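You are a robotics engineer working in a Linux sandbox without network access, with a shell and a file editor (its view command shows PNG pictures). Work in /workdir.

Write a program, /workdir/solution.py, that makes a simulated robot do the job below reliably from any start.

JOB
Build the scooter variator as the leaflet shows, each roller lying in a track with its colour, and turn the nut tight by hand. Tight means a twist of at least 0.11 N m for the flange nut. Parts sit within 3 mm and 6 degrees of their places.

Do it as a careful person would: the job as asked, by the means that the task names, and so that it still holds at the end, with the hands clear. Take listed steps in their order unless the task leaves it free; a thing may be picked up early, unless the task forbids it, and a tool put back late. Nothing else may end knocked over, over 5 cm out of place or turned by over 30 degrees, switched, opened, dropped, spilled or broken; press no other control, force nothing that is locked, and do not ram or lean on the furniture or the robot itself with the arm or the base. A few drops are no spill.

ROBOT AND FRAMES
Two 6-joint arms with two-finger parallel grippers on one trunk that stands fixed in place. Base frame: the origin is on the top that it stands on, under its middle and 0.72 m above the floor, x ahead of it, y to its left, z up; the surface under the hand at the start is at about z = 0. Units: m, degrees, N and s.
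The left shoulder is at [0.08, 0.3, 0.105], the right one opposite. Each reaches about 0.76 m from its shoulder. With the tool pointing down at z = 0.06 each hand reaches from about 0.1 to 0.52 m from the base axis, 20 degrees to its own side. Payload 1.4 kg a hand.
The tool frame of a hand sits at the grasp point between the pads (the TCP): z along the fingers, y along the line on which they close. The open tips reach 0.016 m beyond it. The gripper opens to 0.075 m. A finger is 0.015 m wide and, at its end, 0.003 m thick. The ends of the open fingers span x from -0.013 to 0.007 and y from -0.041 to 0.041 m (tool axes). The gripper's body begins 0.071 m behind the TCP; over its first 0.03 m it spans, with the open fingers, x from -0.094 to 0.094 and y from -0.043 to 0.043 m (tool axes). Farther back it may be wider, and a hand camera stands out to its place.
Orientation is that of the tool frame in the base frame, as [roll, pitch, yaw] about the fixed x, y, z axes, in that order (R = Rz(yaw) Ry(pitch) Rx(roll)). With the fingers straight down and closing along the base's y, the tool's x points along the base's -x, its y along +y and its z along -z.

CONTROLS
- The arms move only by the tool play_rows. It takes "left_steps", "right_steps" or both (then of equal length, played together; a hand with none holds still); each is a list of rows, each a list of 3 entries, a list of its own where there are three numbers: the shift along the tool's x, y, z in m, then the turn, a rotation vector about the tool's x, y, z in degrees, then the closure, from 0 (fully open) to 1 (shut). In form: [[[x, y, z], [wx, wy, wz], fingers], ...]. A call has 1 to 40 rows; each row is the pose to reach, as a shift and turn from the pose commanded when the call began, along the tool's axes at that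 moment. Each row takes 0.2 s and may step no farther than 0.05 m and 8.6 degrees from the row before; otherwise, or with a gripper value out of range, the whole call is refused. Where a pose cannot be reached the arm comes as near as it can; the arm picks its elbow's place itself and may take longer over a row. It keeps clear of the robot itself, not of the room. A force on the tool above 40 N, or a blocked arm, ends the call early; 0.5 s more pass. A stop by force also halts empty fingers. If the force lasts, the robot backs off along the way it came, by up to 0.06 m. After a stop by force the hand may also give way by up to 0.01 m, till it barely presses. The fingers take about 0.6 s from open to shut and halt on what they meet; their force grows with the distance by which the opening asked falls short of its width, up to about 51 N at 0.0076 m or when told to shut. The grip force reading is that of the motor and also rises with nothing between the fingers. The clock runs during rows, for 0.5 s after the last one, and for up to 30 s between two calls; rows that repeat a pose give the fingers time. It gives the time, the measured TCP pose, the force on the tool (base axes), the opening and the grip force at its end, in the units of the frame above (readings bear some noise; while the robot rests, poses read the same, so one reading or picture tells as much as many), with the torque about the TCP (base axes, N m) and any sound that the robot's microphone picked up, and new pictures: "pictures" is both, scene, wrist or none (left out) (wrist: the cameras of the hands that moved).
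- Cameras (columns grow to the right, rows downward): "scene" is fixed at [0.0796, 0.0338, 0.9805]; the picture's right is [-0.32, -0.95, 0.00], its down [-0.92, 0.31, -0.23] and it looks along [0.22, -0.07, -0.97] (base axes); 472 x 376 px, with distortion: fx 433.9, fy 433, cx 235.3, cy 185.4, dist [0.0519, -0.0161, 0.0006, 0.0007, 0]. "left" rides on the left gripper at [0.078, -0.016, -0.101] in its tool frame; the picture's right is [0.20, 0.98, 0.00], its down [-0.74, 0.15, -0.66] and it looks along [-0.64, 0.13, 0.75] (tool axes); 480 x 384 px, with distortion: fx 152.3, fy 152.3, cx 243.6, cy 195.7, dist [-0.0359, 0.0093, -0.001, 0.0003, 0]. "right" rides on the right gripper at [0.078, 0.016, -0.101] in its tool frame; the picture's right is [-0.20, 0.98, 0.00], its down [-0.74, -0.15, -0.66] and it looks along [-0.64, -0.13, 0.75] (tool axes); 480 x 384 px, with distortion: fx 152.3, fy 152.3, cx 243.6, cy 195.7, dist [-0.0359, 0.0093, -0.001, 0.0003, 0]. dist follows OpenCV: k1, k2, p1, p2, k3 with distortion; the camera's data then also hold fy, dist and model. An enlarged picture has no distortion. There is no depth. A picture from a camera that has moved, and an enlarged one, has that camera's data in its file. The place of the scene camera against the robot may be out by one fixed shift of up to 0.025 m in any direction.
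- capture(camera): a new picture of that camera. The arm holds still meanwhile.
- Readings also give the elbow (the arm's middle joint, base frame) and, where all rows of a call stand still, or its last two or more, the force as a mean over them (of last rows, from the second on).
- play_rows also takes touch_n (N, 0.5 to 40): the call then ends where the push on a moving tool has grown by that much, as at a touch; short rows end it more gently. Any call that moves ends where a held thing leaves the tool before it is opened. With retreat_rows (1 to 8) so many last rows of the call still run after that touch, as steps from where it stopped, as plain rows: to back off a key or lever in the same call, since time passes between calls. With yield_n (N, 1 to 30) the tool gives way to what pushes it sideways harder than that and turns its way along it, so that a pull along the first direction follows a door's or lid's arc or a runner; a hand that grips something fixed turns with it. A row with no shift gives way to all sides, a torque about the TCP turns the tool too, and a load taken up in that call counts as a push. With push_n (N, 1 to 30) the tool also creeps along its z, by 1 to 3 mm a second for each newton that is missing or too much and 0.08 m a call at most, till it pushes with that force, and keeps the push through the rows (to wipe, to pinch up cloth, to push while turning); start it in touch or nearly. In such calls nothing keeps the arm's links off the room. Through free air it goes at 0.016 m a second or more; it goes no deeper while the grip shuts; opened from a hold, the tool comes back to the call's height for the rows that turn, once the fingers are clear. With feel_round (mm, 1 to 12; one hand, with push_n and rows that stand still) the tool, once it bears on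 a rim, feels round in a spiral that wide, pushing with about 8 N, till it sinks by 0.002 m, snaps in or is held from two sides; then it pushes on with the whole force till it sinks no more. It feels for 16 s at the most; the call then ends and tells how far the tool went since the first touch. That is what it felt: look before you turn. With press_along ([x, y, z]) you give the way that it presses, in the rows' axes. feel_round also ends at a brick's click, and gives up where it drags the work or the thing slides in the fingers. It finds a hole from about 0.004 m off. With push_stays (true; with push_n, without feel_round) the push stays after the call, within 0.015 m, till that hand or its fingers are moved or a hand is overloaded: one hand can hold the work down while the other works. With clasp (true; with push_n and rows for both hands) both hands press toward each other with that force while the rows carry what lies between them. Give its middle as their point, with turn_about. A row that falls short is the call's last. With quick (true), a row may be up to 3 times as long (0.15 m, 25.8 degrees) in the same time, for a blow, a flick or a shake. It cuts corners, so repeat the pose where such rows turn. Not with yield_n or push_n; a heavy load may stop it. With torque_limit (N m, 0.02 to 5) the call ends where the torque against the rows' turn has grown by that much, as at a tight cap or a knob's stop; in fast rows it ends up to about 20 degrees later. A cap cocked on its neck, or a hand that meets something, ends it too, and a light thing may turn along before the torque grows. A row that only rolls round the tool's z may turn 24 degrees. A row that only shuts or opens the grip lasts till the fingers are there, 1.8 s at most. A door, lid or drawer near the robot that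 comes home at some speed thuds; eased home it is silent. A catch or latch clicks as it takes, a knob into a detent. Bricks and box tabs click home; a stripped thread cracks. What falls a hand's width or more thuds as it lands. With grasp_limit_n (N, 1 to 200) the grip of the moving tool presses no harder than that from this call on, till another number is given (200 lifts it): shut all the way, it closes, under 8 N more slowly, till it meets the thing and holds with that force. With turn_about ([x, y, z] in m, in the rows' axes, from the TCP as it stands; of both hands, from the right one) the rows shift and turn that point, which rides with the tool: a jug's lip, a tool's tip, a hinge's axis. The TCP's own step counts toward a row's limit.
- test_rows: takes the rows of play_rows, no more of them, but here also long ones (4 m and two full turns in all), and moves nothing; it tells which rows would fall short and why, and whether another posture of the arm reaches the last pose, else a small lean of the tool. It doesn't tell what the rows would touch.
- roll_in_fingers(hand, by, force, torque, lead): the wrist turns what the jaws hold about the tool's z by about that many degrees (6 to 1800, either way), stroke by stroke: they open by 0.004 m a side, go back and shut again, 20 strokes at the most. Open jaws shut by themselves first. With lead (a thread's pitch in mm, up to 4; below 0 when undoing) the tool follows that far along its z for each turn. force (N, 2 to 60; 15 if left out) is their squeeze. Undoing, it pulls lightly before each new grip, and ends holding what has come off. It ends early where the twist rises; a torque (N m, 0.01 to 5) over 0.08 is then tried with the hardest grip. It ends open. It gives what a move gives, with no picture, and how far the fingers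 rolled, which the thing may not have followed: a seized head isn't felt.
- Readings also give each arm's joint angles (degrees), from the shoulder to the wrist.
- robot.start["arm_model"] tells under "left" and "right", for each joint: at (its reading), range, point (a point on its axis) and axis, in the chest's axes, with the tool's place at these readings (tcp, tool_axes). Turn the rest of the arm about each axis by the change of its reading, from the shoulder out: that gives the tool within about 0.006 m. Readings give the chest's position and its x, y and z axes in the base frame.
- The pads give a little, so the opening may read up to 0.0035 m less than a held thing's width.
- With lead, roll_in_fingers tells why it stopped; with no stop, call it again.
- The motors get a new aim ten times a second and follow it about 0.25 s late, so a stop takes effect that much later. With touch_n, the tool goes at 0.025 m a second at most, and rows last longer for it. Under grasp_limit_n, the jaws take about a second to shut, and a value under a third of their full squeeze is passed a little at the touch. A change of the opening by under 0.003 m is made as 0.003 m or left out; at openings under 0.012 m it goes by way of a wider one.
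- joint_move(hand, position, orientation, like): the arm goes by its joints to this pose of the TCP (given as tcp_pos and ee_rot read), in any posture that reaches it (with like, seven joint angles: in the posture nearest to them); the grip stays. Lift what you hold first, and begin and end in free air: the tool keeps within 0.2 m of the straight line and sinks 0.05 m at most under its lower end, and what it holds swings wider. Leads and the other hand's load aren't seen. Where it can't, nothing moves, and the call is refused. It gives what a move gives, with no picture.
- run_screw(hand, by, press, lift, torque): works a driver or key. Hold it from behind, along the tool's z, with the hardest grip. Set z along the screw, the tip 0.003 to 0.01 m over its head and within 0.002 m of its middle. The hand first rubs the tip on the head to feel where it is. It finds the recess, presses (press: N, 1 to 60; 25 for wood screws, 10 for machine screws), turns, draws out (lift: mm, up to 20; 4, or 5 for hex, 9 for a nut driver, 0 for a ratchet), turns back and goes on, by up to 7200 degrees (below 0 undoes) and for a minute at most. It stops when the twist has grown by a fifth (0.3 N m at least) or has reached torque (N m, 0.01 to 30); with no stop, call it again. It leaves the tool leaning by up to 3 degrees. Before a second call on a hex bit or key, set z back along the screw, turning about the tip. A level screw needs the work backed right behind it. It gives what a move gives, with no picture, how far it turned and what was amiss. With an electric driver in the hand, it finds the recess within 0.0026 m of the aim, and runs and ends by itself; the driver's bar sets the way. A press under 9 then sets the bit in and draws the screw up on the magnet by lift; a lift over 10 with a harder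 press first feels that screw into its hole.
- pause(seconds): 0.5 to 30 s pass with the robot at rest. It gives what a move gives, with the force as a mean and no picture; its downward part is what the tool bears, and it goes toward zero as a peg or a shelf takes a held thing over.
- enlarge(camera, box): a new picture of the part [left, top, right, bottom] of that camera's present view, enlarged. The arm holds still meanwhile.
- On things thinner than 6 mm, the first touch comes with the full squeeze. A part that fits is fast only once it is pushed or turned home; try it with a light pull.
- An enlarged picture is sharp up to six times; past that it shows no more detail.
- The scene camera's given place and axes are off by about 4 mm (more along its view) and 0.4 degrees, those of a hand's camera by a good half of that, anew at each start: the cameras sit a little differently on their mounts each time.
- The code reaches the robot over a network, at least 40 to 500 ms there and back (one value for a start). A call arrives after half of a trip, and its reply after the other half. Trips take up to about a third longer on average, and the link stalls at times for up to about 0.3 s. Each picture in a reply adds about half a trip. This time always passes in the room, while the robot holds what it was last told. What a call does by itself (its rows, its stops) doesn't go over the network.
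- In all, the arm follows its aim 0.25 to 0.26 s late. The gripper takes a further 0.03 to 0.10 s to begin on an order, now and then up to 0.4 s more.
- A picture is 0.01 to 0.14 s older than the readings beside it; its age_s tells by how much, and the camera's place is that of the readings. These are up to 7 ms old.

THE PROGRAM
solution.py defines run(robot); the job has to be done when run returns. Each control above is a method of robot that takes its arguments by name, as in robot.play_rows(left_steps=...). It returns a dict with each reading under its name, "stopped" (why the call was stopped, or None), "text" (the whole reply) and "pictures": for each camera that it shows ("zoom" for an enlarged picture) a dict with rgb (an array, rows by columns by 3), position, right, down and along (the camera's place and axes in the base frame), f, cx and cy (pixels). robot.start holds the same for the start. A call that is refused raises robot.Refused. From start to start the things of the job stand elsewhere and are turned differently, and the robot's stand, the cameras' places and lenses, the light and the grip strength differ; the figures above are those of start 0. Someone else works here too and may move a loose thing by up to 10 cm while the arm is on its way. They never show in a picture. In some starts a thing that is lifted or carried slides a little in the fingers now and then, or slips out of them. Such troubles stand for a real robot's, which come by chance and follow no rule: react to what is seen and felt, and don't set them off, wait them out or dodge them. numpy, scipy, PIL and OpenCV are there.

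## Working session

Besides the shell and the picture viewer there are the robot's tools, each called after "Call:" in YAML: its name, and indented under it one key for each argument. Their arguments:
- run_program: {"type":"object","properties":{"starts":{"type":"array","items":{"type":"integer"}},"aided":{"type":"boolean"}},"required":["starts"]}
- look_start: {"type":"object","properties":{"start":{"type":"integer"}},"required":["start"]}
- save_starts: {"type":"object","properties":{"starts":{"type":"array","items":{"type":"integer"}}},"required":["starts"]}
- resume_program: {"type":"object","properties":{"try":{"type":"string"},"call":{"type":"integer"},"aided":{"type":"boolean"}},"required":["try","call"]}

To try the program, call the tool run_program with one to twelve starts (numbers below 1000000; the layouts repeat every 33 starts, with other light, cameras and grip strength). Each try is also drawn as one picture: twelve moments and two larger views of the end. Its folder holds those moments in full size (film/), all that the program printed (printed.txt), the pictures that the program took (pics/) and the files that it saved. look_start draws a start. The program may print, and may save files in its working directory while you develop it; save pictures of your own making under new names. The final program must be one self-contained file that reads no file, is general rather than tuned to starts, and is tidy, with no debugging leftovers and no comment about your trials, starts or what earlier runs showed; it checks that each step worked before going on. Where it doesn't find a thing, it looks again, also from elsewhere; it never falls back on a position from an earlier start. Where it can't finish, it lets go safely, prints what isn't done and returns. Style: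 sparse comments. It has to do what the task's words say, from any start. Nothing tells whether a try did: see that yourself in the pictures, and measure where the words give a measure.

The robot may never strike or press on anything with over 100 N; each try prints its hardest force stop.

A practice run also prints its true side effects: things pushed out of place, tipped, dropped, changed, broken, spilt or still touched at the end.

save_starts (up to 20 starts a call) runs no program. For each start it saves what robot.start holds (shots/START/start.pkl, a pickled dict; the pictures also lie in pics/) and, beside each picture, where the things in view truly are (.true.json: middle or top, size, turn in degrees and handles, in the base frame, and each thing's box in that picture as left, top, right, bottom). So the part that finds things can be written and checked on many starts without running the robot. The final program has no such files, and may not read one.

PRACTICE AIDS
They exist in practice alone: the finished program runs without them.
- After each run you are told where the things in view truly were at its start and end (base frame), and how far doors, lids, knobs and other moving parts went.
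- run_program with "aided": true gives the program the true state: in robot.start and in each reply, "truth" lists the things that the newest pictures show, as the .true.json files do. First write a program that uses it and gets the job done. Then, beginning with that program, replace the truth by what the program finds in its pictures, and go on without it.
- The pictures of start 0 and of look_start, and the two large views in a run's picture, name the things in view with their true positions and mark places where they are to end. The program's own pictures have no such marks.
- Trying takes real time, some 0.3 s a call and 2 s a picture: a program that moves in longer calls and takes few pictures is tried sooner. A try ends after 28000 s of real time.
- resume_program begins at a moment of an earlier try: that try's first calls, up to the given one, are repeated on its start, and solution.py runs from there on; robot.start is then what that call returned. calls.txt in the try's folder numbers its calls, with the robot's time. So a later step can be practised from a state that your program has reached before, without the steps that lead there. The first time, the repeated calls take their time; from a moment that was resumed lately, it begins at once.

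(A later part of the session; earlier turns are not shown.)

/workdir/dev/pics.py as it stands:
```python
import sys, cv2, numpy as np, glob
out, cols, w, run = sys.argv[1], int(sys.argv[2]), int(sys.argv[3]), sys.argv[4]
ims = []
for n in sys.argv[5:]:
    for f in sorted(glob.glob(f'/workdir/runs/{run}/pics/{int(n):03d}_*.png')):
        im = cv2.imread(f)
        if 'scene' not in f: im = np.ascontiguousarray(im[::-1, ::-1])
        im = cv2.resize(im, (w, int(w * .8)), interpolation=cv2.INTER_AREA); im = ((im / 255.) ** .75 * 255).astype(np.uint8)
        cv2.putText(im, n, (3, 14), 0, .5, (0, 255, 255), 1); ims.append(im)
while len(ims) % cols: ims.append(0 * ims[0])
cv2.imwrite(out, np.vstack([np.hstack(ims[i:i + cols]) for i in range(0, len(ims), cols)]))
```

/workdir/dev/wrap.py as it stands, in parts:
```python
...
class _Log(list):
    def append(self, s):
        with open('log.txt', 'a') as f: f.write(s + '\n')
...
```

Call:
run_program:
  starts: [580,534,541,563,537,22]

```text
start 580: the program ran to its end; ended at 375 s after 172 calls; force stops 0; side effects: none; picture: runs/071_start580/film.png
truly, at the start (base frame, m): long steel sleeve middle [0.266, -0.075, 0.019], turned -136.0 degrees; red roller middle [0.238, 0.345, 0.019], turned 167.0 degrees; red roller middle [0.225, 0.292, 0.019], turned 167.0 degrees; red roller middle [0.213, 0.238, 0.019], turned 167.0 degrees; green roller middle [0.336, 0.408, 0.019], turned -178.0 degrees; green roller middle [0.339, 0.353, 0.019], turned -178.0 degrees; green roller middle [0.341, 0.298, 0.019], turned -178.0 degrees; notched ramp plate middle [0.383, -0.181, 0.006], turned -160.0 degrees; white slide piece middle [0.408, 0.002, 0.009], turned 168.0 degrees; white slide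 piece middle [0.522, -0.102, 0.009], turned 36.0 degrees; white slide piece middle [0.574, -0.096, 0.009], turned -46.0 degrees; short black spacer middle [0.329, -0.324, 0.004], turned -175.0 degrees; flange nut middle [0.253, -0.016, 0.006], turned -121.0 degrees; grooved roller strip middle [0.338, 0.353, 0.006], turned -88.0 degrees; grooved roller strip middle [0.225, 0.292, 0.006], turned -103.0 degrees; leaflet middle [0.581, 0.174, 0.133], turned -104.0 degrees
truly, at the end (base frame, m): long steel sleeve middle [0.266, -0.075, 0.019], turned -136.0 degrees; red roller middle [0.238, 0.345, 0.019], turned 167.0 degrees; red roller middle [0.225, 0.292, 0.019], turned 167.0 degrees; red roller middle [0.213, 0.238, 0.019], turned 167.0 degrees; green roller middle [0.336, 0.408, 0.019], turned -178.0 degrees; green roller middle [0.339, 0.353, 0.019], turned -178.0 degrees; green roller middle [0.341, 0.298, 0.019], turned -178.0 degrees; notched ramp plate middle [0.383, -0.181, 0.006], turned -160.0 degrees; white slide piece middle [0.408, 0.002, 0.009], turned 168.0 degrees; white slide piece middle [0.522, -0.102, 0.009], turned 36.0 degrees; white slide piece middle [0.574, -0.096, 0.009], turned -46.0 degrees; short black spacer middle [0.329, -0.324, 0.004], turned -175.0 degrees; flange nut middle [0.253, -0.016, 0.006], turned -121.0 degrees; grooved roller strip middle [0.225, 0.292, 0.006], turned -103.0 degrees; grooved roller strip middle [0.338, 0.353, 0.006], turned -88.0 degrees
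wrong yaw injected
rounds 2 dots [ 7.   -7.    7.   -6.38  5.82 -8.68] fixture [299.36 101.68] 0.6 scene False missing [] calls 170
red roller [214. 230.]; ramp plate [ 389. -180.]; sleeve [269. -77.]; nut [256. -18.]; spacer [ 335. -324.]; slide piece [411.   2.]; slide piece [ 522. -102.]; slide piece [573. -96.]; red roller [227. 293.]; red roller [239. 346.]; green roller [339. 355.]; green roller [342. 300.]; green roller [337. 410.]
Stopped: survey only. Not done: fit 1 x sleeve, fit 3 x red roller, fit 3 x green roller, fit 1 x ramp plate, fit 3 x slide piece, fit 1 x spacer, fit 1 x nut, tighten the nut

start 534: the program ran to its end; ended at 224 s after 132 calls; force stops 0; side effects: none; picture: runs/071_start534/film.png
truly, at the start (base frame, m): long steel sleeve middle [0.24, 0.126, 0.019], turned 51.0 degrees; red roller middle [0.188, 0.3, 0.019], turned -175.0 degrees; red roller middle [0.193, 0.246, 0.019], turned -175.0 degrees; red roller middle [0.198, 0.191, 0.019], turned -175.0 degrees; green roller middle [0.406, 0.259, 0.019], turned -173.0 degrees; green roller middle [0.413, 0.205, 0.019], turned -173.0 degrees; green roller middle [0.42, 0.15, 0.019], turned -173.0 degrees; notched ramp plate middle [0.352, -0.374, 0.006], turned 65.0 degrees; white slide piece middle [0.412, 0.032, 0.009], turned -88.0 degrees; white slide piece middle [0.298, -0.264, 0.009], turned 32.0 degrees; white slide piece middle [0.169, -0.104, 0.009], turned -40.0 degrees; short black spacer middle [0.185, 0.009, 0.004], turned 150.0 degrees; flange nut middle [0.222, -0.255, 0.006], turned -44.0 degrees; grooved roller strip middle [0.413, 0.205, 0.006], turned -83.0 degrees; grooved roller strip middle [0.193, 0.246, 0.006], turned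 -85.0 degrees; leaflet middle [0.576, 0.025, 0.133], turned -87.0 degrees
truly, at the end (base frame, m): long steel sleeve middle [0.24, 0.126, 0.019], turned 51.0 degrees; red roller middle [0.188, 0.3, 0.019], turned -175.0 degrees; red roller middle [0.193, 0.246, 0.019], turned -175.0 degrees; red roller middle [0.198, 0.191, 0.019], turned -175.0 degrees; green roller middle [0.406, 0.259, 0.019], turned -173.0 degrees; green roller middle [0.413, 0.205, 0.019], turned -173.0 degrees; green roller middle [0.42, 0.15, 0.019], turned -173.0 degrees; notched ramp plate middle [0.352, -0.374, 0.006], turned 65.0 degrees; white slide piece middle [0.412, 0.032, 0.009], turned -88.0 degrees; white slide piece middle [0.169, -0.104, 0.009], turned -40.0 degrees; short black spacer middle [0.185, 0.009, 0.004], turned 150.0 degrees; flange nut middle [0.222, -0.255, 0.006], turned -44.0 degrees; grooved roller strip middle [0.193, 0.246, 0.006], turned -85.0 degrees; grooved roller strip middle [0.413, 0.205, 0.006], turned -83.0 degrees
wrong yaw injected
rounds 2 dots [ 9.96 -8.56  9.   -8.    7.   -8.24] fixture [291.49   0.05] -0.2 scene True missing [] calls 130
red roller [194. 190.]; red roller [189. 245.]; red roller [184. 300.]; green roller [416. 149.]; green roller [409. 203.]; green roller [402. 258.]; ramp plate [ 348. -376.]; slide piece [408.  30.]; sleeve [236. 125.]; nut [ 217. -255.]; slide piece [ 293. -265.]; slide piece [ 165. -104.]; spacer [181.   9.]
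Stopped: survey only. Not done: fit 1 x sleeve, fit 3 x red roller, fit 3 x green roller, fit 1 x ramp plate, fit 3 x slide piece, fit 1 x spacer, fit 1 x nut, tighten the nut

start 541: the program ran to its end; ended at 259 s after 120 calls; force stops 0; side effects: none; picture: runs/071_start541/film.png
truly, at the start (base frame, m): long steel sleeve middle [0.265, -0.044, 0.019], turned 20.0 degrees; red roller middle [0.222, 0.337, 0.019], turned -170.0 degrees; red roller middle [0.231, 0.283, 0.019], turned -170.0 degrees; green roller middle [0.301, 0.346, 0.019], turned -172.0 degrees; green roller middle [0.309, 0.292, 0.019], turned -172.0 degrees; green roller middle [0.317, 0.237, 0.019], turned -172.0 degrees; notched ramp plate middle [0.398, -0.096, 0.006], turned 10.0 degrees; white slide piece middle [0.064, 0.041, 0.009], turned 175.0 degrees; white slide piece middle [0.405, 0.146, 0.009], turned 108.0 degrees; white slide piece middle [0.392, 0.08, 0.009], turned 175.0 degrees; short black spacer middle [0.379, -0.255, 0.004], turned 67.0 degrees; flange nut middle [0.161, -0.048, 0.006], turned 77.0 degrees; grooved roller strip middle [0.309, 0.292, 0.006], turned -82.0 degrees; grooved roller strip middle [0.222, 0.337, 0.006], turned -80.0 degrees; leaflet middle [0.573, 0.066, 0.133], turned -91.0 degrees; belt spray can middle [0.625, 0.6, 0.095], turned -65.0 degrees
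truly, at the end (base frame, m): long steel sleeve middle [0.265, -0.044, 0.019], turned 20.0 degrees; red roller middle [0.213, 0.392, 0.019], turned -170.0 degrees; red roller middle [0.222, 0.337, 0.019], turned -170.0 degrees; red roller middle [0.231, 0.283, 0.019], turned -170.0 degrees; green roller middle [0.301, 0.346, 0.019], turned -172.0 degrees; green roller middle [0.309, 0.292, 0.019], turned -172.0 degrees; green roller middle [0.317, 0.237, 0.019], turned -172.0 degrees; notched ramp plate middle [0.398, -0.096, 0.006], turned 10.0 degrees; white slide piece middle [0.064, 0.041, 0.009], turned 175.0 degrees; white slide piece middle [0.405, 0.146, 0.009], turned 108.0 degrees; white slide piece middle [0.392, 0.08, 0.009], turned 175.0 degrees; short black spacer middle [0.379, -0.255, 0.004], turned 67.0 degrees; flange nut middle [0.161, -0.048, 0.006], turned 77.0 degrees; grooved roller strip middle [0.222, 0.337, 0.006], turned -80.0 degrees; grooved roller strip middle [0.309, 0.292, 0.006], turned -82.0 degrees
wrong yaw injected
rounds 2 dots [ 13.92 -12.    10.    -8.14  10.03 -11.11] fixture [243.6  103.66] 0.7 scene True missing [] calls 118
red roller [217. 341.]; red roller [207. 395.]; red roller [227. 287.]; green roller [296. 351.]; green roller [305. 296.]; green roller [313. 242.]; ramp plate [399. -92.]; nut [160. -46.]; slide piece [391.  85.]; slide piece [403. 152.]; slide piece [63. 43.]; spacer [ 382. -250.]; sleeve [262. -42.]
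Stopped: survey only. Not done: fit 1 x sleeve, fit 3 x red roller, fit 3 x green roller, fit 1 x ramp plate, fit 3 x slide piece, fit 1 x spacer, fit 1 x nut, tighten the nut

start 563: the program ran to its end; ended at 146 s after 99 calls; force stops 0; side effects: none; picture: runs/071_start563/film.png
truly, at the start (base frame, m): long steel sleeve middle [0.122, -0.155, 0.019], turned -100.0 degrees; red roller middle [0.278, -0.021, 0.019], turned 174.0 degrees; red roller middle [0.272, -0.076, 0.019], turned 174.0 degrees; red roller middle [0.267, -0.131, 0.019], turned 174.0 degrees; green roller middle [0.369, -0.012, 0.019], turned 173.0 degrees; green roller middle [0.362, -0.066, 0.019], turned 173.0 degrees; green roller middle [0.356, -0.121, 0.019], turned 173.0 degrees; notched ramp plate middle [0.306, -0.637, 0.006], turned -71.0 degrees; white slide piece middle [0.4, -0.177, 0.009], turned -101.0 degrees; white slide piece middle [0.076, -0.64, 0.009], turned -12.0 degrees; white slide piece middle [0.383, -0.286, 0.009], turned -81.0 degrees; short black spacer middle [0.369, -0.448, 0.004], turned 153.0 degrees; flange nut middle [0.184, -0.424, 0.006], turned 21.0 degrees; leaflet middle [0.601, -0.361, 0.133], turned -86.0 degrees; grooved roller strip middle [0.362, -0.066, 0.006], turned -97.0 degrees; grooved roller strip middle [0.272, -0.076, 0.006], turned -96.0 degrees
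truly, at the end (base frame, m): long steel sleeve middle [0.122, -0.155, 0.019], turned -100.0 degrees; red roller middle [0.278, -0.021, 0.019], turned 174.0 degrees; red roller middle [0.272, -0.076, 0.019], turned 174.0 degrees; red roller middle [0.267, -0.131, 0.019], turned 174.0 degrees; green roller middle [0.369, -0.012, 0.019], turned 173.0 degrees; green roller middle [0.362, -0.066, 0.019], turned 173.0 degrees; green roller middle [0.356, -0.121, 0.019], turned 173.0 degrees; notched ramp plate middle [0.306, -0.637, 0.006], turned -71.0 degrees; white slide piece middle [0.4, -0.177, 0.009], turned -101.0 degrees; white slide piece middle [0.076, -0.64, 0.009], turned -12.0 degrees; white slide piece middle [0.383, -0.286, 0.009], turned -81.0 degrees; short black spacer middle [0.369, -0.448, 0.004], turned 153.0 degrees; flange nut middle [0.184, -0.424, 0.006], turned 21.0 degrees
rounds 1 dots [ 12.95  -6.     6.   -12.    13.2  -13.  ] fixture [ 301.86 -301.43] 0.4 scene True missing [] calls 97
red roller [277. -78.]; red roller [282. -23.]; red roller [ 272. -132.]; green roller [367. -67.]; green roller [373. -13.]; slide piece [  84. -643.]; slide piece [ 406. -178.]; slide piece [ 390. -287.]; green roller [ 360. -120.]; spacer [ 375. -447.]; ramp plate [ 312. -637.]; nut [ 190. -426.]; sleeve [ 126. -157.]
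Stopped: survey only. Not done: fit 1 x sleeve, fit 3 x red roller, fit 3 x green roller, fit 1 x ramp plate, fit 3 x slide piece, fit 1 x spacer, fit 1 x nut, tighten the nut

start 537: the program ran to its end; ended at 254 s after 119 calls; force stops 0; side effects: none; picture: runs/071_start537/film.png
truly, at the start (base frame, m): long steel sleeve middle [0.336, -0.316, 0.019], turned -17.0 degrees; red roller middle [0.14, 0.142, 0.019], turned 179.0 degrees; green roller middle [0.404, 0.29, 0.019], turned -165.0 degrees; green roller middle [0.418, 0.237, 0.019], turned -165.0 degrees; green roller middle [0.432, 0.183, 0.019], turned -165.0 degrees; notched ramp plate middle [0.024, -0.134, 0.006], turned -69.0 degrees; white slide piece middle [0.203, 0.036, 0.009], turned 99.0 degrees; white slide piece middle [0.399, -0.247, 0.009], turned -151.0 degrees; white slide piece middle [0.267, -0.254, 0.009], turned 34.0 degrees; short black spacer middle [0.428, 0.031, 0.004], turned 101.0 degrees; flange nut middle [0.186, -0.153, 0.006], turned -32.0 degrees; grooved roller strip middle [0.418, 0.236, 0.006], turned -75.0 degrees; grooved roller strip middle [0.141, 0.197, 0.006], turned -91.0 degrees; leaflet middle [0.607, 0.029, 0.133], turned -88.0 degrees; belt spray can middle [0.675, 0.5, 0.095], turned -65.0 degrees
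truly, at the end (base frame, m): long steel sleeve middle [0.336, -0.316, 0.019], turned -17.0 degrees; red roller middle [0.142, 0.252, 0.019], turned 179.0 degrees; red roller middle [0.141, 0.197, 0.019], turned 179.0 degrees; red roller middle [0.14, 0.142, 0.019], turned 179.0 degrees; green roller middle [0.404, 0.29, 0.019], turned -165.0 degrees; green roller middle [0.418, 0.237, 0.019], turned -165.0 degrees; green roller middle [0.432, 0.183, 0.019], turned -165.0 degrees; notched ramp plate middle [0.024, -0.134, 0.006], turned -69.0 degrees; white slide piece middle [0.203, 0.036, 0.009], turned 99.0 degrees; white slide piece middle [0.399, -0.247, 0.009], turned -151.0 degrees; white slide piece middle [0.267, -0.254, 0.009], turned 34.0 degrees; short black spacer middle [0.428, 0.031, 0.004], turned 101.0 degrees; flange nut middle [0.186, -0.153, 0.006], turned -32.0 degrees; grooved roller strip middle [0.141, 0.197, 0.006], turned -91.0 degrees; grooved roller strip middle [0.418, 0.236, 0.006], turned -75.0 degrees
rounds 1 dots [ 7.18 -7.15  8.   -9.    8.92 -9.68] fixture [284.16  -1.9 ] 0.1 scene False missing [] calls 117
red roller [127. 137.]; red roller [129. 191.]; green roller [417. 177.]; nut [ 175. -157.]; sleeve [ 324. -319.]; slide piece [ 256. -257.]; slide piece [ 388. -250.]; slide piece [191.  31.]; spacer [415.  28.]; ramp plate [  12. -139.]; red roller [132. 250.]; green roller [394. 287.]; green roller [407. 234.]
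Stopped: survey only. Not done: fit 1 x sleeve, fit 3 x red roller, fit 3 x green roller, fit 1 x ramp plate, fit 3 x slide piece, fit 1 x spacer, fit 1 x nut, tighten the nut

start 22: the program ran to its end; ended at 216 s after 121 calls; force stops 0; side effects: none; picture: runs/071_start22/film.png
truly, at the start (base frame, m): long steel sleeve middle [-0.002, -0.154, 0.019], turned -170.0 degrees; red roller middle [0.226, 0.248, 0.019], turned -174.0 degrees; red roller middle [0.231, 0.194, 0.019], turned -174.0 degrees; red roller middle [0.237, 0.139, 0.019], turned -174.0 degrees; green roller middle [0.336, 0.265, 0.019], turned 166.0 degrees; green roller middle [0.322, 0.212, 0.019], turned 166.0 degrees; green roller middle [0.308, 0.159, 0.019], turned 166.0 degrees; notched ramp plate middle [0.289, -0.313, 0.006], turned 153.0 degrees; white slide piece middle [0.357, -0.033, 0.009], turned -71.0 degrees; white slide piece middle [0.334, 0.025, 0.009], turned -102.0 degrees; white slide piece middle [0.14, -0.355, 0.009], turned 78.0 degrees; short black spacer middle [0.067, -0.101, 0.004], turned 2.0 degrees; flange nut middle [0.263, -0.121, 0.006], turned -158.0 degrees; grooved roller strip middle [0.322, 0.212, 0.006], turned -104.0 degrees; grooved roller strip middle [0.231, 0.194, 0.006], turned -84.0 degrees; belt spray can middle [0.575, 0.5, 0.095], turned -65.0 degrees
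truly, at the end (base frame, m): long steel sleeve middle [-0.002, -0.154, 0.019], turned -170.0 degrees; red roller middle [0.226, 0.248, 0.019], turned -174.0 degrees; red roller middle [0.231, 0.194, 0.019], turned -174.0 degrees; red roller middle [0.237, 0.139, 0.019], turned -174.0 degrees; green roller middle [0.336, 0.265, 0.019], turned 166.0 degrees; green roller middle [0.322, 0.212, 0.019], turned 166.0 degrees; green roller middle [0.308, 0.159, 0.019], turned 166.0 degrees; notched ramp plate middle [0.289, -0.313, 0.006], turned 153.0 degrees; white slide piece middle [0.357, -0.033, 0.009], turned -71.0 degrees; white slide piece middle [0.334, 0.025, 0.009], turned -102.0 degrees; white slide piece middle [0.14, -0.355, 0.009], turned 78.0 degrees; short black spacer middle [0.067, -0.101, 0.004], turned 2.0 degrees; flange nut middle [0.263, -0.121, 0.006], turned -158.0 degrees; grooved roller strip middle [0.231, 0.194, 0.006], turned -84.0 degrees; grooved roller strip middle [0.322, 0.212, 0.006], turned -104.0 degrees
rounds 1 dots [  9.07 -11.2   10.8  -10.    11.92  -6.93] fixture [204.34   4.05] 0.3 scene True missing [] calls 119
red roller [238. 196.]; red roller [244. 142.]; red roller [232. 251.]; green roller [329. 215.]; green roller [351. 279.]; sleeve [   7. -152.]; spacer [  76. -100.]; ramp plate [ 301. -310.]; nut [ 271. -118.]; slide piece [341.  28.]; slide piece [364. -29.]; green roller [318. 163.]; slide piece [ 153. -357.]
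Stopped: survey only. Not done: fit 1 x sleeve, fit 3 x red roller, fit 3 x green roller, fit 1 x ramp plate, fit 3 x slide piece, fit 1 x spacer, fit 1 x nut, tighten the nut
```

```bash
cd /workdir && python dev/clean.py && cp solution.py old/solution_clean_072.py && rm -rf old/src_072 && cp -r src old/src_072
```

```text
unused globals set()
unused attributes set()
2030 lines
```

Call:
run_program:
  starts: [613,695,585,586,587,588,589,590,591,592,593]

```text
start 613: the program ran to its end; ended at 1340 s after 906 calls; force stops 0; side effects: none; picture: runs/072_start613/film.png
truly, at the start (base frame, m): long steel sleeve middle [0.266, -0.075, 0.019], turned -136.0 degrees; red roller middle [0.238, 0.345, 0.019], turned 167.0 degrees; red roller middle [0.225, 0.292, 0.019], turned 167.0 degrees; red roller middle [0.213, 0.238, 0.019], turned 167.0 degrees; green roller middle [0.336, 0.408, 0.019], turned -178.0 degrees; green roller middle [0.339, 0.353, 0.019], turned -178.0 degrees; green roller middle [0.341, 0.298, 0.019], turned -178.0 degrees; notched ramp plate middle [0.383, -0.181, 0.006], turned -160.0 degrees; white slide piece middle [0.408, 0.002, 0.009], turned 168.0 degrees; white slide piece middle [0.522, -0.102, 0.009], turned 36.0 degrees; white slide piece middle [0.574, -0.096, 0.009], turned -46.0 degrees; short black spacer middle [0.329, -0.324, 0.004], turned -175.0 degrees; flange nut middle [0.253, -0.016, 0.006], turned -121.0 degrees; grooved roller strip middle [0.338, 0.353, 0.006], turned -88.0 degrees; grooved roller strip middle [0.225, 0.292, 0.006], turned -103.0 degrees; leaflet middle [0.581, 0.174, 0.133], turned -104.0 degrees
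truly, at the end (base frame, m): long steel sleeve middle [0.295, 0.1, 0.043], turned -106.0 degrees; red roller middle [0.274, 0.112, 0.053], turned 150.0 degrees; red roller middle [0.295, 0.076, 0.053], turned -90.0 degrees; red roller middle [0.317, 0.112, 0.053], turned 30.0 degrees; green roller middle [0.317, 0.088, 0.053], turned 150.0 degrees; green roller middle [0.295, 0.124, 0.053], turned -90.0 degrees; green roller middle [0.274, 0.088, 0.053], turned -150.0 degrees; notched ramp plate middle [0.295, 0.1, 0.068], turned -91.0 degrees; white slide piece middle [0.253, 0.1, 0.067], turned 179.0 degrees; white slide piece middle [0.317, 0.137, 0.067], turned 60.0 degrees; white slide piece middle [0.316, 0.064, 0.067], turned -61.0 degrees; short black spacer middle [0.295, 0.1, 0.078], turned 108.0 degrees; flange nut middle [0.295, 0.1, 0.088], turned 88.0 degrees; grooved roller strip middle [0.225, 0.292, 0.006], turned -103.0 degrees; grooved roller strip middle [0.338, 0.353, 0.006], turned -88.0 degrees
The variator is built and its nut is tight.

start 695: the program ran to its end; ended at 1218 s after 875 calls; force stops 0; side effects: none; picture: runs/072_start695/film.png
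truly, at the start (base frame, m): long steel sleeve middle [0.122, -0.155, 0.019], turned -100.0 degrees; red roller middle [0.278, -0.021, 0.019], turned 174.0 degrees; red roller middle [0.272, -0.076, 0.019], turned 174.0 degrees; red roller middle [0.267, -0.131, 0.019], turned 174.0 degrees; green roller middle [0.369, -0.012, 0.019], turned 173.0 degrees; green roller middle [0.362, -0.066, 0.019], turned 173.0 degrees; green roller middle [0.356, -0.121, 0.019], turned 173.0 degrees; notched ramp plate middle [0.306, -0.637, 0.006], turned -71.0 degrees; white slide piece middle [0.4, -0.177, 0.009], turned -101.0 degrees; white slide piece middle [0.383, -0.286, 0.009], turned -81.0 degrees; short black spacer middle [0.369, -0.448, 0.004], turned 153.0 degrees; leaflet middle [0.601, -0.361, 0.133], turned -86.0 degrees; grooved roller strip middle [0.362, -0.066, 0.006], turned -97.0 degrees; grooved roller strip middle [0.272, -0.076, 0.006], turned -96.0 degrees; belt spray can middle [0.675, 0.2, 0.095], turned -65.0 degrees
truly, at the end (base frame, m): long steel sleeve middle [0.295, -0.3, 0.043], turned -85.0 degrees; red roller middle [0.316, -0.288, 0.053], turned 30.0 degrees; red roller middle [0.295, -0.324, 0.053], turned -89.0 degrees; red roller middle [0.274, -0.288, 0.053], turned 152.0 degrees; green roller middle [0.295, -0.276, 0.053], turned 91.0 degrees; green roller middle [0.274, -0.312, 0.053], turned -151.0 degrees; notched ramp plate middle [0.295, -0.3, 0.068], turned 149.0 degrees; white slide piece middle [0.253, -0.3, 0.067], turned 179.0 degrees; white slide piece middle [0.316, -0.264, 0.067], turned 60.0 degrees; white slide piece middle [0.316, -0.337, 0.067], turned -60.0 degrees; short black spacer middle [0.295, -0.3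, 0.078], turned 151.0 degrees; flange nut middle [0.295, -0.3, 0.088], turned 148.0 degrees
The variator is built and its nut is tight.

start 585: the program ran to its end; ended at 1119 s after 845 calls; force stops 0; side effects: none; picture: runs/072_start585/film.png
truly, at the start (base frame, m): long steel sleeve middle [0.401, 0.153, 0.019], turned 75.0 degrees; red roller middle [0.188, 0.337, 0.019], turned 180.0 degrees; red roller middle [0.188, 0.282, 0.019], turned 180.0 degrees; red roller middle [0.187, 0.227, 0.019], turned 180.0 degrees; green roller middle [0.353, 0.4, 0.019], turned 156.0 degrees; green roller middle [0.331, 0.349, 0.019], turned 156.0 degrees; green roller middle [0.308, 0.299, 0.019], turned 156.0 degrees; notched ramp plate middle [0.361, -0.221, 0.006], turned -162.0 degrees; white slide piece middle [0.407, -0.013, 0.009], turned 98.0 degrees; white slide piece middle [0.345, -0.029, 0.009], turned 106.0 degrees; white slide piece middle [0.15, -0.039, 0.009], turned -150.0 degrees; short black spacer middle [0.275, -0.053, 0.004], turned -8.0 degrees; flange nut middle [0.072, 0.043, 0.006], turned -117.0 degrees; grooved roller strip middle [0.33, 0.349, 0.006], turned -114.0 degrees; grooved roller strip middle [0.188, 0.282, 0.006], turned -90.0 degrees; leaflet middle [0.576, 0.131, 0.133], turned -89.0 degrees
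truly, at the end (base frame, m): long steel sleeve middle [0.245, 0.1, 0.043], turned 56.0 degrees; red roller middle [0.224, 0.113, 0.053], turned -29.0 degrees; red roller middle [0.266, 0.112, 0.053], turned 30.0 degrees; green roller middle [0.266, 0.088, 0.053], turned 151.0 degrees; green roller middle [0.245, 0.124, 0.053], turned 90.0 degrees; green roller middle [0.224, 0.087, 0.053], turned -150.0 degrees; notched ramp plate middle [0.245, 0.1, 0.068], turned -90.0 degrees; white slide piece middle [0.266, 0.064, 0.067], turned -60.0 degrees; white slide piece middle [0.202, 0.1, 0.067], turned -180.0 degrees; white slide piece middle [0.266, 0.136, 0.067], turned 60.0 degrees; short black spacer middle [0.245, 0.1, 0.078], turned 4.0 degrees; flange nut middle [0.245, 0.1, 0.088], turned -28.0 degrees; grooved roller strip middle [0.188, 0.282, 0.006], turned -90.0 degrees; grooved roller strip middle [0.33, 0.349, 0.006], turned -114.0 degrees
The variator is built and its nut is tight.

start 586: the program ran to its end; ended at 1147 s after 855 calls; force stops 0; side effects: none; picture: runs/072_start586/film.png
truly, at the start (base frame, m): long steel sleeve middle [0.341, -0.223, 0.019], turned -172.0 degrees; red roller middle [0.216, 0.294, 0.019], turned 160.0 degrees; red roller middle [0.197, 0.242, 0.019], turned 160.0 degrees; red roller middle [0.179, 0.19, 0.019], turned 160.0 degrees; green roller middle [0.346, 0.202, 0.019], turned -143.0 degrees; green roller middle [0.379, 0.159, 0.019], turned -143.0 degrees; green roller middle [0.413, 0.115, 0.019], turned -143.0 degrees; notched ramp plate middle [0.448, -0.301, 0.006], turned -177.0 degrees; white slide piece middle [0.263, -0.332, 0.009], turned 141.0 degrees; white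 slide piece middle [0.386, 0.032, 0.009], turned 163.0 degrees; white slide piece middle [0.273, -0.133, 0.009], turned -176.0 degrees; short black spacer middle [0.437, -0.023, 0.004], turned -122.0 degrees; flange nut middle [0.28, -0.405, 0.006], turned 2.0 degrees; grooved roller strip middle [0.379, 0.158, 0.006], turned -53.0 degrees; grooved roller strip middle [0.197, 0.242, 0.006], turned -110.0 degrees; belt spray can middle [0.675, 0.5, 0.095], turned -65.0 degrees
truly, at the end (base frame, m): long steel sleeve middle [0.295, 0.0, 0.043], turned -160.0 degrees; red roller middle [0.274, 0.013, 0.053], turned 150.0 degrees; red roller middle [0.295, -0.025, 0.053], turned -90.0 degrees; red roller middle [0.317, 0.012, 0.053], turned 30.0 degrees; green roller middle [0.275, -0.012, 0.053], turned -150.0 degrees; green roller middle [0.295, 0.024, 0.053], turned -90.0 degrees; green roller middle [0.316, -0.012, 0.053], turned -30.0 degrees; notched ramp plate middle [0.295, 0.0, 0.068], turned -91.0 degrees; white slide piece middle [0.252, 0.0, 0.067], turned -180.0 degrees; white slide piece middle [0.316, 0.036, 0.067], turned 60.0 degrees; white slide piece middle [0.316, -0.036, 0.067], turned -60.0 degrees; short black spacer middle [0.295, 0.0, 0.078], turned -95.0 degrees; flange nut middle [0.295, 0.0, 0.088], turned 28.0 degrees; grooved roller strip middle [0.197, 0.242, 0.006], turned -110.0 degrees; grooved roller strip middle [0.379, 0.158, 0.006], turned -53.0 degrees
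The variator is built and its nut is tight.

start 587: the program ran to its end; ended at 1124 s after 887 calls; force stops 0; side effects: none; picture: runs/072_start587/film.png
truly, at the start (base frame, m): long steel sleeve middle [0.425, -0.065, 0.019], turned -77.0 degrees; red roller middle [0.227, 0.294, 0.019], turned -166.0 degrees; red roller middle [0.241, 0.241, 0.019], turned -166.0 degrees; red roller middle [0.255, 0.188, 0.019], turned -166.0 degrees; green roller middle [0.382, 0.316, 0.019], turned 175.0 degrees; green roller middle [0.377, 0.261, 0.019], turned 175.0 degrees; green roller middle [0.372, 0.206, 0.019], turned 175.0 degrees; notched ramp plate middle [0.414, -0.331, 0.006], turned 78.0 degrees; white slide piece middle [0.443, 0.105, 0.009], turned 13.0 degrees; white slide piece middle [0.419, -0.212, 0.009], turned -24.0 degrees; white slide piece middle [0.356, -0.228, 0.009], turned 57.0 degrees; short black spacer middle [0.451, 0.002, 0.004], turned -46.0 degrees; flange nut middle [0.176, -0.118, 0.006], turned -118.0 degrees; grooved roller strip middle [0.377, 0.261, 0.006], turned -95.0 degrees; grooved roller strip middle [0.241, 0.241, 0.006], turned -76.0 degrees; leaflet middle [0.592, 0.029, 0.133], turned -91.0 degrees
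truly, at the end (base frame, m): long steel sleeve middle [0.295, 0.0, 0.043], turned -63.0 degrees; red roller middle [0.295, -0.024, 0.053], turned -89.0 degrees; red roller middle [0.274, 0.013, 0.053], turned 150.0 degrees; red roller middle [0.316, 0.012, 0.053], turned 30.0 degrees; green roller middle [0.274, -0.012, 0.053], turned -150.0 degrees; green roller middle [0.295, 0.025, 0.053], turned -91.0 degrees; green roller middle [0.316, -0.013, 0.053], turned 150.0 degrees; notched ramp plate middle [0.295, 0.0, 0.068], turned 149.0 degrees; white slide piece middle [0.253, 0.0, 0.067], turned -180.0 degrees; white slide piece middle [0.316, 0.036, 0.067], turned 59.0 degrees; white slide piece middle [0.316, -0.037, 0.067], turned -60.0 degrees; short black spacer middle [0.295, 0.0, 0.078], turned -61.0 degrees; flange nut middle [0.295, 0.0, 0.088], turned 152.0 degrees; grooved roller strip middle [0.241, 0.241, 0.006], turned -76.0 degrees; grooved roller strip middle [0.377, 0.261, 0.006], turned -95.0 degrees
The variator is built and its nut is tight.

start 588: the program ran to its end; ended at 1221 s after 920 calls; force stops 0; side effects: none; picture: runs/072_start588/film.png
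truly, at the start (base frame, m): long steel sleeve middle [0.457, 0.13, 0.019], turned -136.0 degrees; red roller middle [0.163, 0.302, 0.019], turned 168.0 degrees; red roller middle [0.152, 0.249, 0.019], turned 168.0 degrees; green roller middle [0.394, 0.348, 0.019], turned 179.0 degrees; green roller middle [0.393, 0.293, 0.019], turned 179.0 degrees; green roller middle [0.391, 0.238, 0.019], turned 179.0 degrees; notched ramp plate middle [0.454, -0.168, 0.006], turned -180.0 degrees; white slide piece middle [0.114, -0.109, 0.009], turned 103.0 degrees; white slide piece middle [0.471, -0.019, 0.009], turned -141.0 degrees; white slide piece middle [0.136, -0.249, 0.009], turned -94.0 degrees; short black spacer middle [0.344, -0.065, 0.004], turned 146.0 degrees; flange nut middle [0.22, -0.181, 0.006], turned 155.0 degrees; grooved roller strip middle [0.393, 0.293, 0.006], turned -91.0 degrees; grooved roller strip middle [0.163, 0.302, 0.006], turned -102.0 degrees; leaflet middle [0.624, 0.1, 0.133], turned -90.0 degrees; belt spray can middle [0.675, 0.6, 0.095], turned -65.0 degrees
truly, at the end (base frame, m): long steel sleeve middle [0.295, 0.1, 0.043], turned -152.0 degrees; red roller middle [0.316, 0.112, 0.053], turned 29.0 degrees; green roller middle [0.316, 0.088, 0.053], turned -30.0 degrees; green roller middle [0.274, 0.088, 0.053], turned -150.0 degrees; green roller middle [0.295, 0.125, 0.053], turned -90.0 degrees; notched ramp plate middle [0.295, 0.1, 0.068], turned -90.0 degrees; white slide piece middle [0.317, 0.137, 0.067], turned 60.0 degrees; white slide piece middle [0.252, 0.1, 0.067], turned 180.0 degrees; white slide piece middle [0.317, 0.062, 0.067], turned -62.0 degrees; short black spacer middle [0.295, 0.1, 0.078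], turned 158.0 degrees; flange nut middle [0.295, 0.1, 0.088], turned 149.0 degrees; grooved roller strip middle [0.163, 0.302, 0.006], turned -102.0 degrees; grooved roller strip middle [0.393, 0.293, 0.006], turned -91.0 degrees
Setback: the fixture can't be made out
The variator is built and its nut is tight.

start 589: the program ran to its end; ended at 1361 s after 933 calls; force stops 0; side effects: none; picture: runs/072_start589/film.png
truly, at the start (base frame, m): long steel sleeve middle [0.481, -0.023, 0.019], turned -19.0 degrees; red roller middle [0.23, 0.185, 0.019], turned 151.0 degrees; red roller middle [0.204, 0.137, 0.019], turned 151.0 degrees; red roller middle [0.177, 0.089, 0.019], turned 151.0 degrees; green roller middle [0.351, 0.208, 0.019], turned -156.0 degrees; green roller middle [0.373, 0.158, 0.019], turned -156.0 degrees; green roller middle [0.395, 0.108, 0.019], turned -156.0 degrees; notched ramp plate middle [0.404, -0.385, 0.006], turned -152.0 degrees; white slide piece middle [0.152, -0.336, 0.009], turned -149.0 degrees; white slide piece middle [0.446, -0.184, 0.009], turned -154.0 degrees; white slide piece middle [0.43, -0.281, 0.009], turned -125.0 degrees; short black spacer middle [0.154, -0.261, 0.004], turned -9.0 degrees; flange nut middle [0.13, -0.207, 0.006], turned -156.0 degrees; grooved roller strip middle [0.373, 0.158, 0.006], turned -66.0 degrees; grooved roller strip middle [0.204, 0.137, 0.006], turned -119.0 degrees; belt spray can middle [0.675, 0.4, 0.095], turned -65.0 degrees
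truly, at the end (base frame, m): red roller middle [0.315, -0.088, 0.053], turned 31.0 degrees; red roller middle [0.295, -0.125, 0.053], turned -91.0 degrees; red roller middle [0.274, -0.087, 0.053], turned 150.0 degrees; green roller middle [0.295, -0.076, 0.053], turned 90.0 degrees; green roller middle [0.274, -0.112, 0.053], turned -151.0 degrees; green roller middle [0.316, -0.112, 0.053], turned -30.0 degrees; notched ramp plate middle [0.295, -0.1, 0.068], turned -91.0 degrees; white slide piece middle [0.316, -0.064, 0.067], turned 60.0 degrees; white slide piece middle [0.316, -0.136, 0.067], turned -61.0 degrees; white slide piece middle [0.253, -0.1, 0.067], turned 180.0 degrees; short black spacer middle [0.295, -0.1, 0.078], turned 155.0 degrees; flange nut middle [0.295, -0.1, 0.088], turned 148.0 degrees; grooved roller strip middle [0.204, 0.137, 0.006], turned -119.0 degrees; grooved roller strip middle [0.373, 0.158, 0.006], turned -66.0 degrees
The variator is built and its nut is tight.

start 590: the program ran to its end; ended at 1493 s after 1008 calls; force stops 0; side effects: none; picture: runs/072_start590/film.png
truly, at the start (base frame, m): long steel sleeve middle [0.174, -0.245, 0.019], turned 18.0 degrees; red roller middle [0.256, 0.438, 0.019], turned 174.0 degrees; red roller middle [0.251, 0.384, 0.019], turned 174.0 degrees; red roller middle [0.245, 0.329, 0.019], turned 174.0 degrees; green roller middle [0.395, 0.399, 0.019], turned 172.0 degrees; green roller middle [0.387, 0.344, 0.019], turned 172.0 degrees; green roller middle [0.379, 0.29, 0.019], turned 172.0 degrees; notched ramp plate middle [0.314, -0.02, 0.006], turned -53.0 degrees; white slide piece middle [0.138, 0.199, 0.009], turned -29.0 degrees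; white slide piece middle [0.417, 0.192, 0.009], turned 158.0 degrees; white slide piece middle [0.438, -0.173, 0.009], turned 19.0 degrees; short black spacer middle [0.101, -0.007, 0.004], turned 5.0 degrees; flange nut middle [0.089, -0.07, 0.006], turned 127.0 degrees; grooved roller strip middle [0.386, 0.344, 0.006], turned -98.0 degrees; grooved roller strip middle [0.25, 0.384, 0.006], turned -96.0 degrees; leaflet middle [0.554, 0.07, 0.133], turned -91.0 degrees
truly, at the end (base frame, m): long steel sleeve middle [0.245, 0.15, 0.043], turned 50.0 degrees; red roller middle [0.223, 0.162, 0.053], turned 150.0 degrees; red roller middle [0.266, 0.161, 0.053], turned 30.0 degrees; red roller middle [0.245, 0.126, 0.053], turned -88.0 degrees; green roller middle [0.224, 0.138, 0.053], turned -150.0 degrees; green roller middle [0.245, 0.174, 0.053], turned 90.0 degrees; green roller middle [0.266, 0.138, 0.053], turned -31.0 degrees; notched ramp plate middle [0.245, 0.15, 0.068], turned -91.0 degrees; white slide piece middle [0.266, 0.186, 0.067], turned 60.0 degrees; white slide piece middle [0.203, 0.15, 0.067], turned 179.0 degrees; white slide piece middle [0.266, 0.113, 0.067], turned -60.0 degrees; short black spacer middle [0.245, 0.15, 0.078], turned -11.0 degrees; flange nut middle [0.245, 0.15, 0.088], turned 89.0 degrees; grooved roller strip middle [0.25, 0.384, 0.006], turned -96.0 degrees; grooved roller strip middle [0.386, 0.344, 0.006], turned -98.0 degrees
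Setback: the red roller is not where it was
Setback: the green roller is not where it was
Setback: the slide piece is not where it was
The variator is built and its nut is tight.

start 591: the program ran to its end; ended at 1234 s after 969 calls; force stops 0; side effects: none; picture: runs/072_start591/film.png
truly, at the start (base frame, m): long steel sleeve middle [0.355, 0.033, 0.019], turned 176.0 degrees; red roller middle [0.252, 0.357, 0.019], turned -168.0 degrees; red roller middle [0.264, 0.304, 0.019], turned -168.0 degrees; red roller middle [0.276, 0.25, 0.019], turned -168.0 degrees; green roller middle [0.35, 0.319, 0.019], turned 178.0 degrees; green roller middle [0.348, 0.264, 0.019], turned 178.0 degrees; green roller middle [0.347, 0.209, 0.019], turned 178.0 degrees; notched ramp plate middle [0.3, -0.194, 0.006], turned -8.0 degrees; white slide piece middle [0.154, 0.12, 0.009], turned -69.0 degrees; white slide piece middle [0.185, -0.193, 0.009], turned -31.0 degrees; white slide piece middle [0.386, -0.116, 0.009], turned -105.0 degrees; short black spacer middle [0.44, 0.09, 0.004], turned 45.0 degrees; flange nut middle [0.128, -0.197, 0.006], turned 160.0 degrees; grooved roller strip middle [0.348, 0.264, 0.006], turned -92.0 degrees; grooved roller strip middle [0.264, 0.304, 0.006], turned -78.0 degrees; leaflet middle [0.58, 0.098, 0.133], turned -91.0 degrees
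truly, at the end (base frame, m): long steel sleeve middle [0.245, 0.05, 0.043], turned 73.0 degrees; red roller middle [0.245, 0.025, 0.053], turned 90.0 degrees; red roller middle [0.266, 0.061, 0.053], turned 30.0 degrees; red roller middle [0.224, 0.062, 0.053], turned 151.0 degrees; green roller middle [0.245, 0.074, 0.053], turned 90.0 degrees; green roller middle [0.225, 0.038, 0.053], turned -151.0 degrees; green roller middle [0.267, 0.038, 0.053], turned 150.0 degrees; notched ramp plate middle [0.245, 0.05, 0.068], turned -90.0 degrees; white slide piece middle [0.266, 0.086, 0.067], turned 60.0 degrees; white slide piece middle [0.202, 0.05, 0.067], turned 179.0 degrees; white slide piece middle [0.266, 0.013, 0.067], turned -60.0 degrees; short black spacer middle [0.245, 0.05, 0.078], turned 27.0 degrees; flange nut middle [0.245, 0.05, 0.088], turned -32.0 degrees; grooved roller strip middle [0.264, 0.304, 0.006], turned -78.0 degrees; grooved roller strip middle [0.348, 0.264, 0.006], turned -92.0 degrees
Setback: the sleeve is not where it was
The variator is built and its nut is tight.

start 592: the program ran to its end; ended at 1184 s after 912 calls; force stops 0; side effects: none; picture: runs/072_start592/film.png
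truly, at the start (base frame, m): long steel sleeve middle [0.189, -0.095, 0.019], turned -176.0 degrees; red roller middle [0.211, 0.285, 0.019], turned 170.0 degrees; red roller middle [0.201, 0.231, 0.019], turned 170.0 degrees; red roller middle [0.192, 0.177, 0.019], turned 170.0 degrees; green roller middle [0.368, 0.274, 0.019], turned 179.0 degrees; green roller middle [0.368, 0.219, 0.019], turned 179.0 degrees; green roller middle [0.367, 0.164, 0.019], turned 179.0 degrees; notched ramp plate middle [0.19, -0.327, 0.006], turned -136.0 degrees; white slide piece middle [0.437, -0.04, 0.009], turned 50.0 degrees; white slide piece middle [0.263, -0.16, 0.009], turned -100.0 degrees; white slide piece middle [0.303, -0.133, 0.009], turned -143.0 degrees; short black spacer middle [0.302, -0.204, 0.004], turned 34.0 degrees; flange nut middle [0.186, -0.186, 0.006], turned -21.0 degrees; grooved roller strip middle [0.367, 0.219, 0.006], turned -91.0 degrees; grooved roller strip middle [0.201, 0.231, 0.006], turned -100.0 degrees; leaflet middle [0.576, -0.111, 0.133], turned -94.0 degrees
truly, at the end (base frame, m): long steel sleeve middle [0.295, 0.0, 0.043], turned 171.0 degrees; red roller middle [0.295, -0.024, 0.053], turned -90.0 degrees; red roller middle [0.275, 0.012, 0.053], turned 151.0 degrees; red roller middle [0.316, 0.012, 0.053], turned 30.0 degrees; green roller middle [0.274, -0.012, 0.053], turned -150.0 degrees; green roller middle [0.295, 0.025, 0.053], turned 90.0 degrees; green roller middle [0.316, -0.013, 0.053], turned 150.0 degrees; notched ramp plate middle [0.295, 0.0, 0.068], turned -91.0 degrees; white slide piece middle [0.316, 0.036, 0.067], turned 60.0 degrees; white slide piece middle [0.316, -0.036, 0.067], turned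 -61.0 degrees; white slide piece middle [0.253, 0.0, 0.067], turned -180.0 degrees; short black spacer middle [0.295, 0.0, 0.078], turned -88.0 degrees; flange nut middle [0.295, 0.0, 0.088], turned -150.0 degrees; grooved roller strip middle [0.201, 0.231, 0.006], turned -100.0 degrees; grooved roller strip middle [0.367, 0.219, 0.006], turned -91.0 degrees
The variator is built and its nut is tight.

start 593: the program ran to its end; ended at 1333 s after 925 calls; force stops 0; side effects: none; picture: runs/072_start593/film.png
truly, at the start (base frame, m): long steel sleeve middle [0.118, 0.103, 0.019], turned -95.0 degrees; red roller middle [0.232, 0.406, 0.019], turned -165.0 degrees; red roller middle [0.246, 0.353, 0.019], turned -165.0 degrees; red roller middle [0.26, 0.3, 0.019], turned -165.0 degrees; green roller middle [0.37, 0.361, 0.019], turned -176.0 degrees; green roller middle [0.374, 0.306, 0.019], turned -176.0 degrees; green roller middle [0.377, 0.251, 0.019], turned -176.0 degrees; notched ramp plate middle [0.432, 0.028, 0.006], turned 91.0 degrees; white slide piece middle [0.116, -0.191, 0.009], turned -173.0 degrees; white slide piece middle [0.354, -0.234, 0.009], turned 43.0 degrees; white slide piece middle [0.309, -0.086, 0.009], turned -34.0 degrees; short black spacer middle [0.37, -0.158, 0.004], turned 12.0 degrees; flange nut middle [0.188, -0.023, 0.006], turned 175.0 degrees; grooved roller strip middle [0.374, 0.306, 0.006], turned -86.0 degrees; grooved roller strip middle [0.246, 0.353, 0.006], turned -75.0 degrees; leaflet middle [0.607, 0.109, 0.133], turned -94.0 degrees
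truly, at the end (base frame, m): long steel sleeve middle [0.295, 0.1, 0.043], turned 54.0 degrees; red roller middle [0.274, 0.113, 0.053], turned -30.0 degrees; red roller middle [0.295, 0.075, 0.053], turned -89.0 degrees; red roller middle [0.316, 0.112, 0.053], turned 30.0 degrees; green roller middle [0.295, 0.124, 0.053], turned 90.0 degrees; green roller middle [0.274, 0.088, 0.053], turned -150.0 degrees; green roller middle [0.316, 0.088, 0.053], turned -28.0 degrees; notched ramp plate middle [0.295, 0.1, 0.068], turned -90.0 degrees; white slide piece middle [0.317, 0.138, 0.067], turned 60.0 degrees; white slide piece middle [0.252, 0.1, 0.067], turned 179.0 degrees; white slide piece middle [0.316, 0.064, 0.067], turned -61.0 degrees; short black spacer middle [0.295, 0.1, 0.078], turned 25.0 degrees; flange nut middle [0.295, 0.1, 0.088], turned -148.0 degrees; grooved roller strip middle [0.246, 0.353, 0.006], turned -75.0 degrees; grooved roller strip middle [0.374, 0.306, 0.006], turned -86.0 degrees
Setback: the slide piece can't reach its seat as it is held
The variator is built and its nut is tight.
```

```bash
cd /workdir && python dev/overfix.py view/h.png 072_start695 0.295 -0.3 0 1 1; python dev/overfix.py view/h.png 072_start585 0.245 0.1 0 1 1;  python dev/overfix.py view/h.png 072_start588 0.295 0.1 0 1 1; python dev/overfix.py view/h.png 072_start589 0.295 -0.1 0 1 1; for s in 590 591 588; do ls runs/072_start$s/pics | grep -v zoom | grep png | sort -n | tr '\n' ' '; echo; done
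```

```text
80 ['036', '039', '041', '043', '046', '048', '057', '060', '063', '065', '068', '071', '133', '137', '161', '183', '186', '193', '198', '222', '246', '264', '268', '276', '299', '312', '322', '345', '350', '361', '384', '388', '408', '432', '442', '446', '455', '476', '481', '482', '487', '488', '515', '516', '536', '541', '547', '571', '593', '597', '620', '642', '647', '671', '692', '697', '719', '741', '745', '760', '762', '766', '774', '783', '791', '800', '808', '817', '826', '834', '842', '852', '860', '869', '878', '886', '894', '903', '911', '928']
75 ['048', '052', '055', '058', '060', '063', '065', '074', '077', '079', '082', '133', '137', '162', '186', '191', '202', '225', '229', '249', '271', '280', '285', '295', '318', '323', '331', '356', '364', '380', '403', '408', '415', '425', '449', '454', '484', '485', '509', '514', '518', '522', '545', '570', '580', '602', '624', '628', '649', '671', '678', '698', '719', '724', '742', '744', '748', '756', '764', '772', '781', '788', '798', '805', '812', '820', '828', '836', '844', '852', '859', '867', '875', '884', '897']
80 ['032', '036', '048', '050', '059', '062', '064', '067', '069', '071', '114', '120', '145', '169', '172', '181', '207', '211', '221', '245', '251', '258', '281', '290', '297', '308', '317', '338', '345', '354', '377', '382', '391', '400', '431', '469', '470', '474', '475', '501', '502', '521', '541', '554', '577', '599', '607', '613', '638', '661', '667', '690', '712', '724', '737', '758', '778', '785', '792', '807', '809', '813', '822', '830', '837', '847', '855', '862', '871', '878', '886', '894', '901', '910', '917', '932', '939', '950', '959', '973']
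77 ['028', '037', '040', '042', '045', '047', '050', '055', '067', '072', '120', '131', '155', '178', '188', '191', '207', '217', '242', '254', '272', '297', '305', '313', '336', '346', '351', '360', '383', '389', '414', '442', '457', '466', '487', '500', '527', '528', '550', '562', '586', '606', '609', '631', '684', '694', '698', '722', '741', '753', '757', '777', '797', '802', '807', '811', '828', '830', '834', '843', '852', '860', '868', '875', '882', '891', '900', '908', '917', '925', '932', '940', '948', '956', '963', '970', '988']
000_left.png 000_right.png 000_scene.png 022_scene.png 027_right.png 034_left.png 058_right.png 089_scene.png 105_right.png 184_scene.png 256_right.png 259_right.png 261_right.png 263_right.png 269_left.png 471_scene.png 509_right.png 511_right.png 513_right.png 515_right.png 519_left.png 669_scene.png 
000_left.png 000_right.png 000_scene.png 022_scene.png 027_right.png 031_right.png 039_right.png 046_left.png 068_right.png 091_scene.png 097_right.png 106_right.png 108_right.png 111_right.png 115_left.png 126_scene.png 167_right.png 
000_left.png 000_right.png 000_scene.png 022_scene.png 026_right.png 033_left.png 056_right.png 077_scene.png 449_scene.png 
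```

```bash
cd /workdir && python - <<'E'
import cv2,numpy as np,subprocess
rows=[]
for run,ns in (('072_start695',[384,388,408,432]),('072_start585',[380,403,408,415]),('072_start588',[377,382,391,400]),('072_start589',[155,178,383,389])):
    subprocess.run(['python','dev/pics.py','/tmp/r.png','4','400',run,*map(str,ns)]); rows.append(cv2.imread('/tmp/r.png'))
cv2.imwrite('view/z.png',np.vstack(rows))
E
```

```text
(no output)
```

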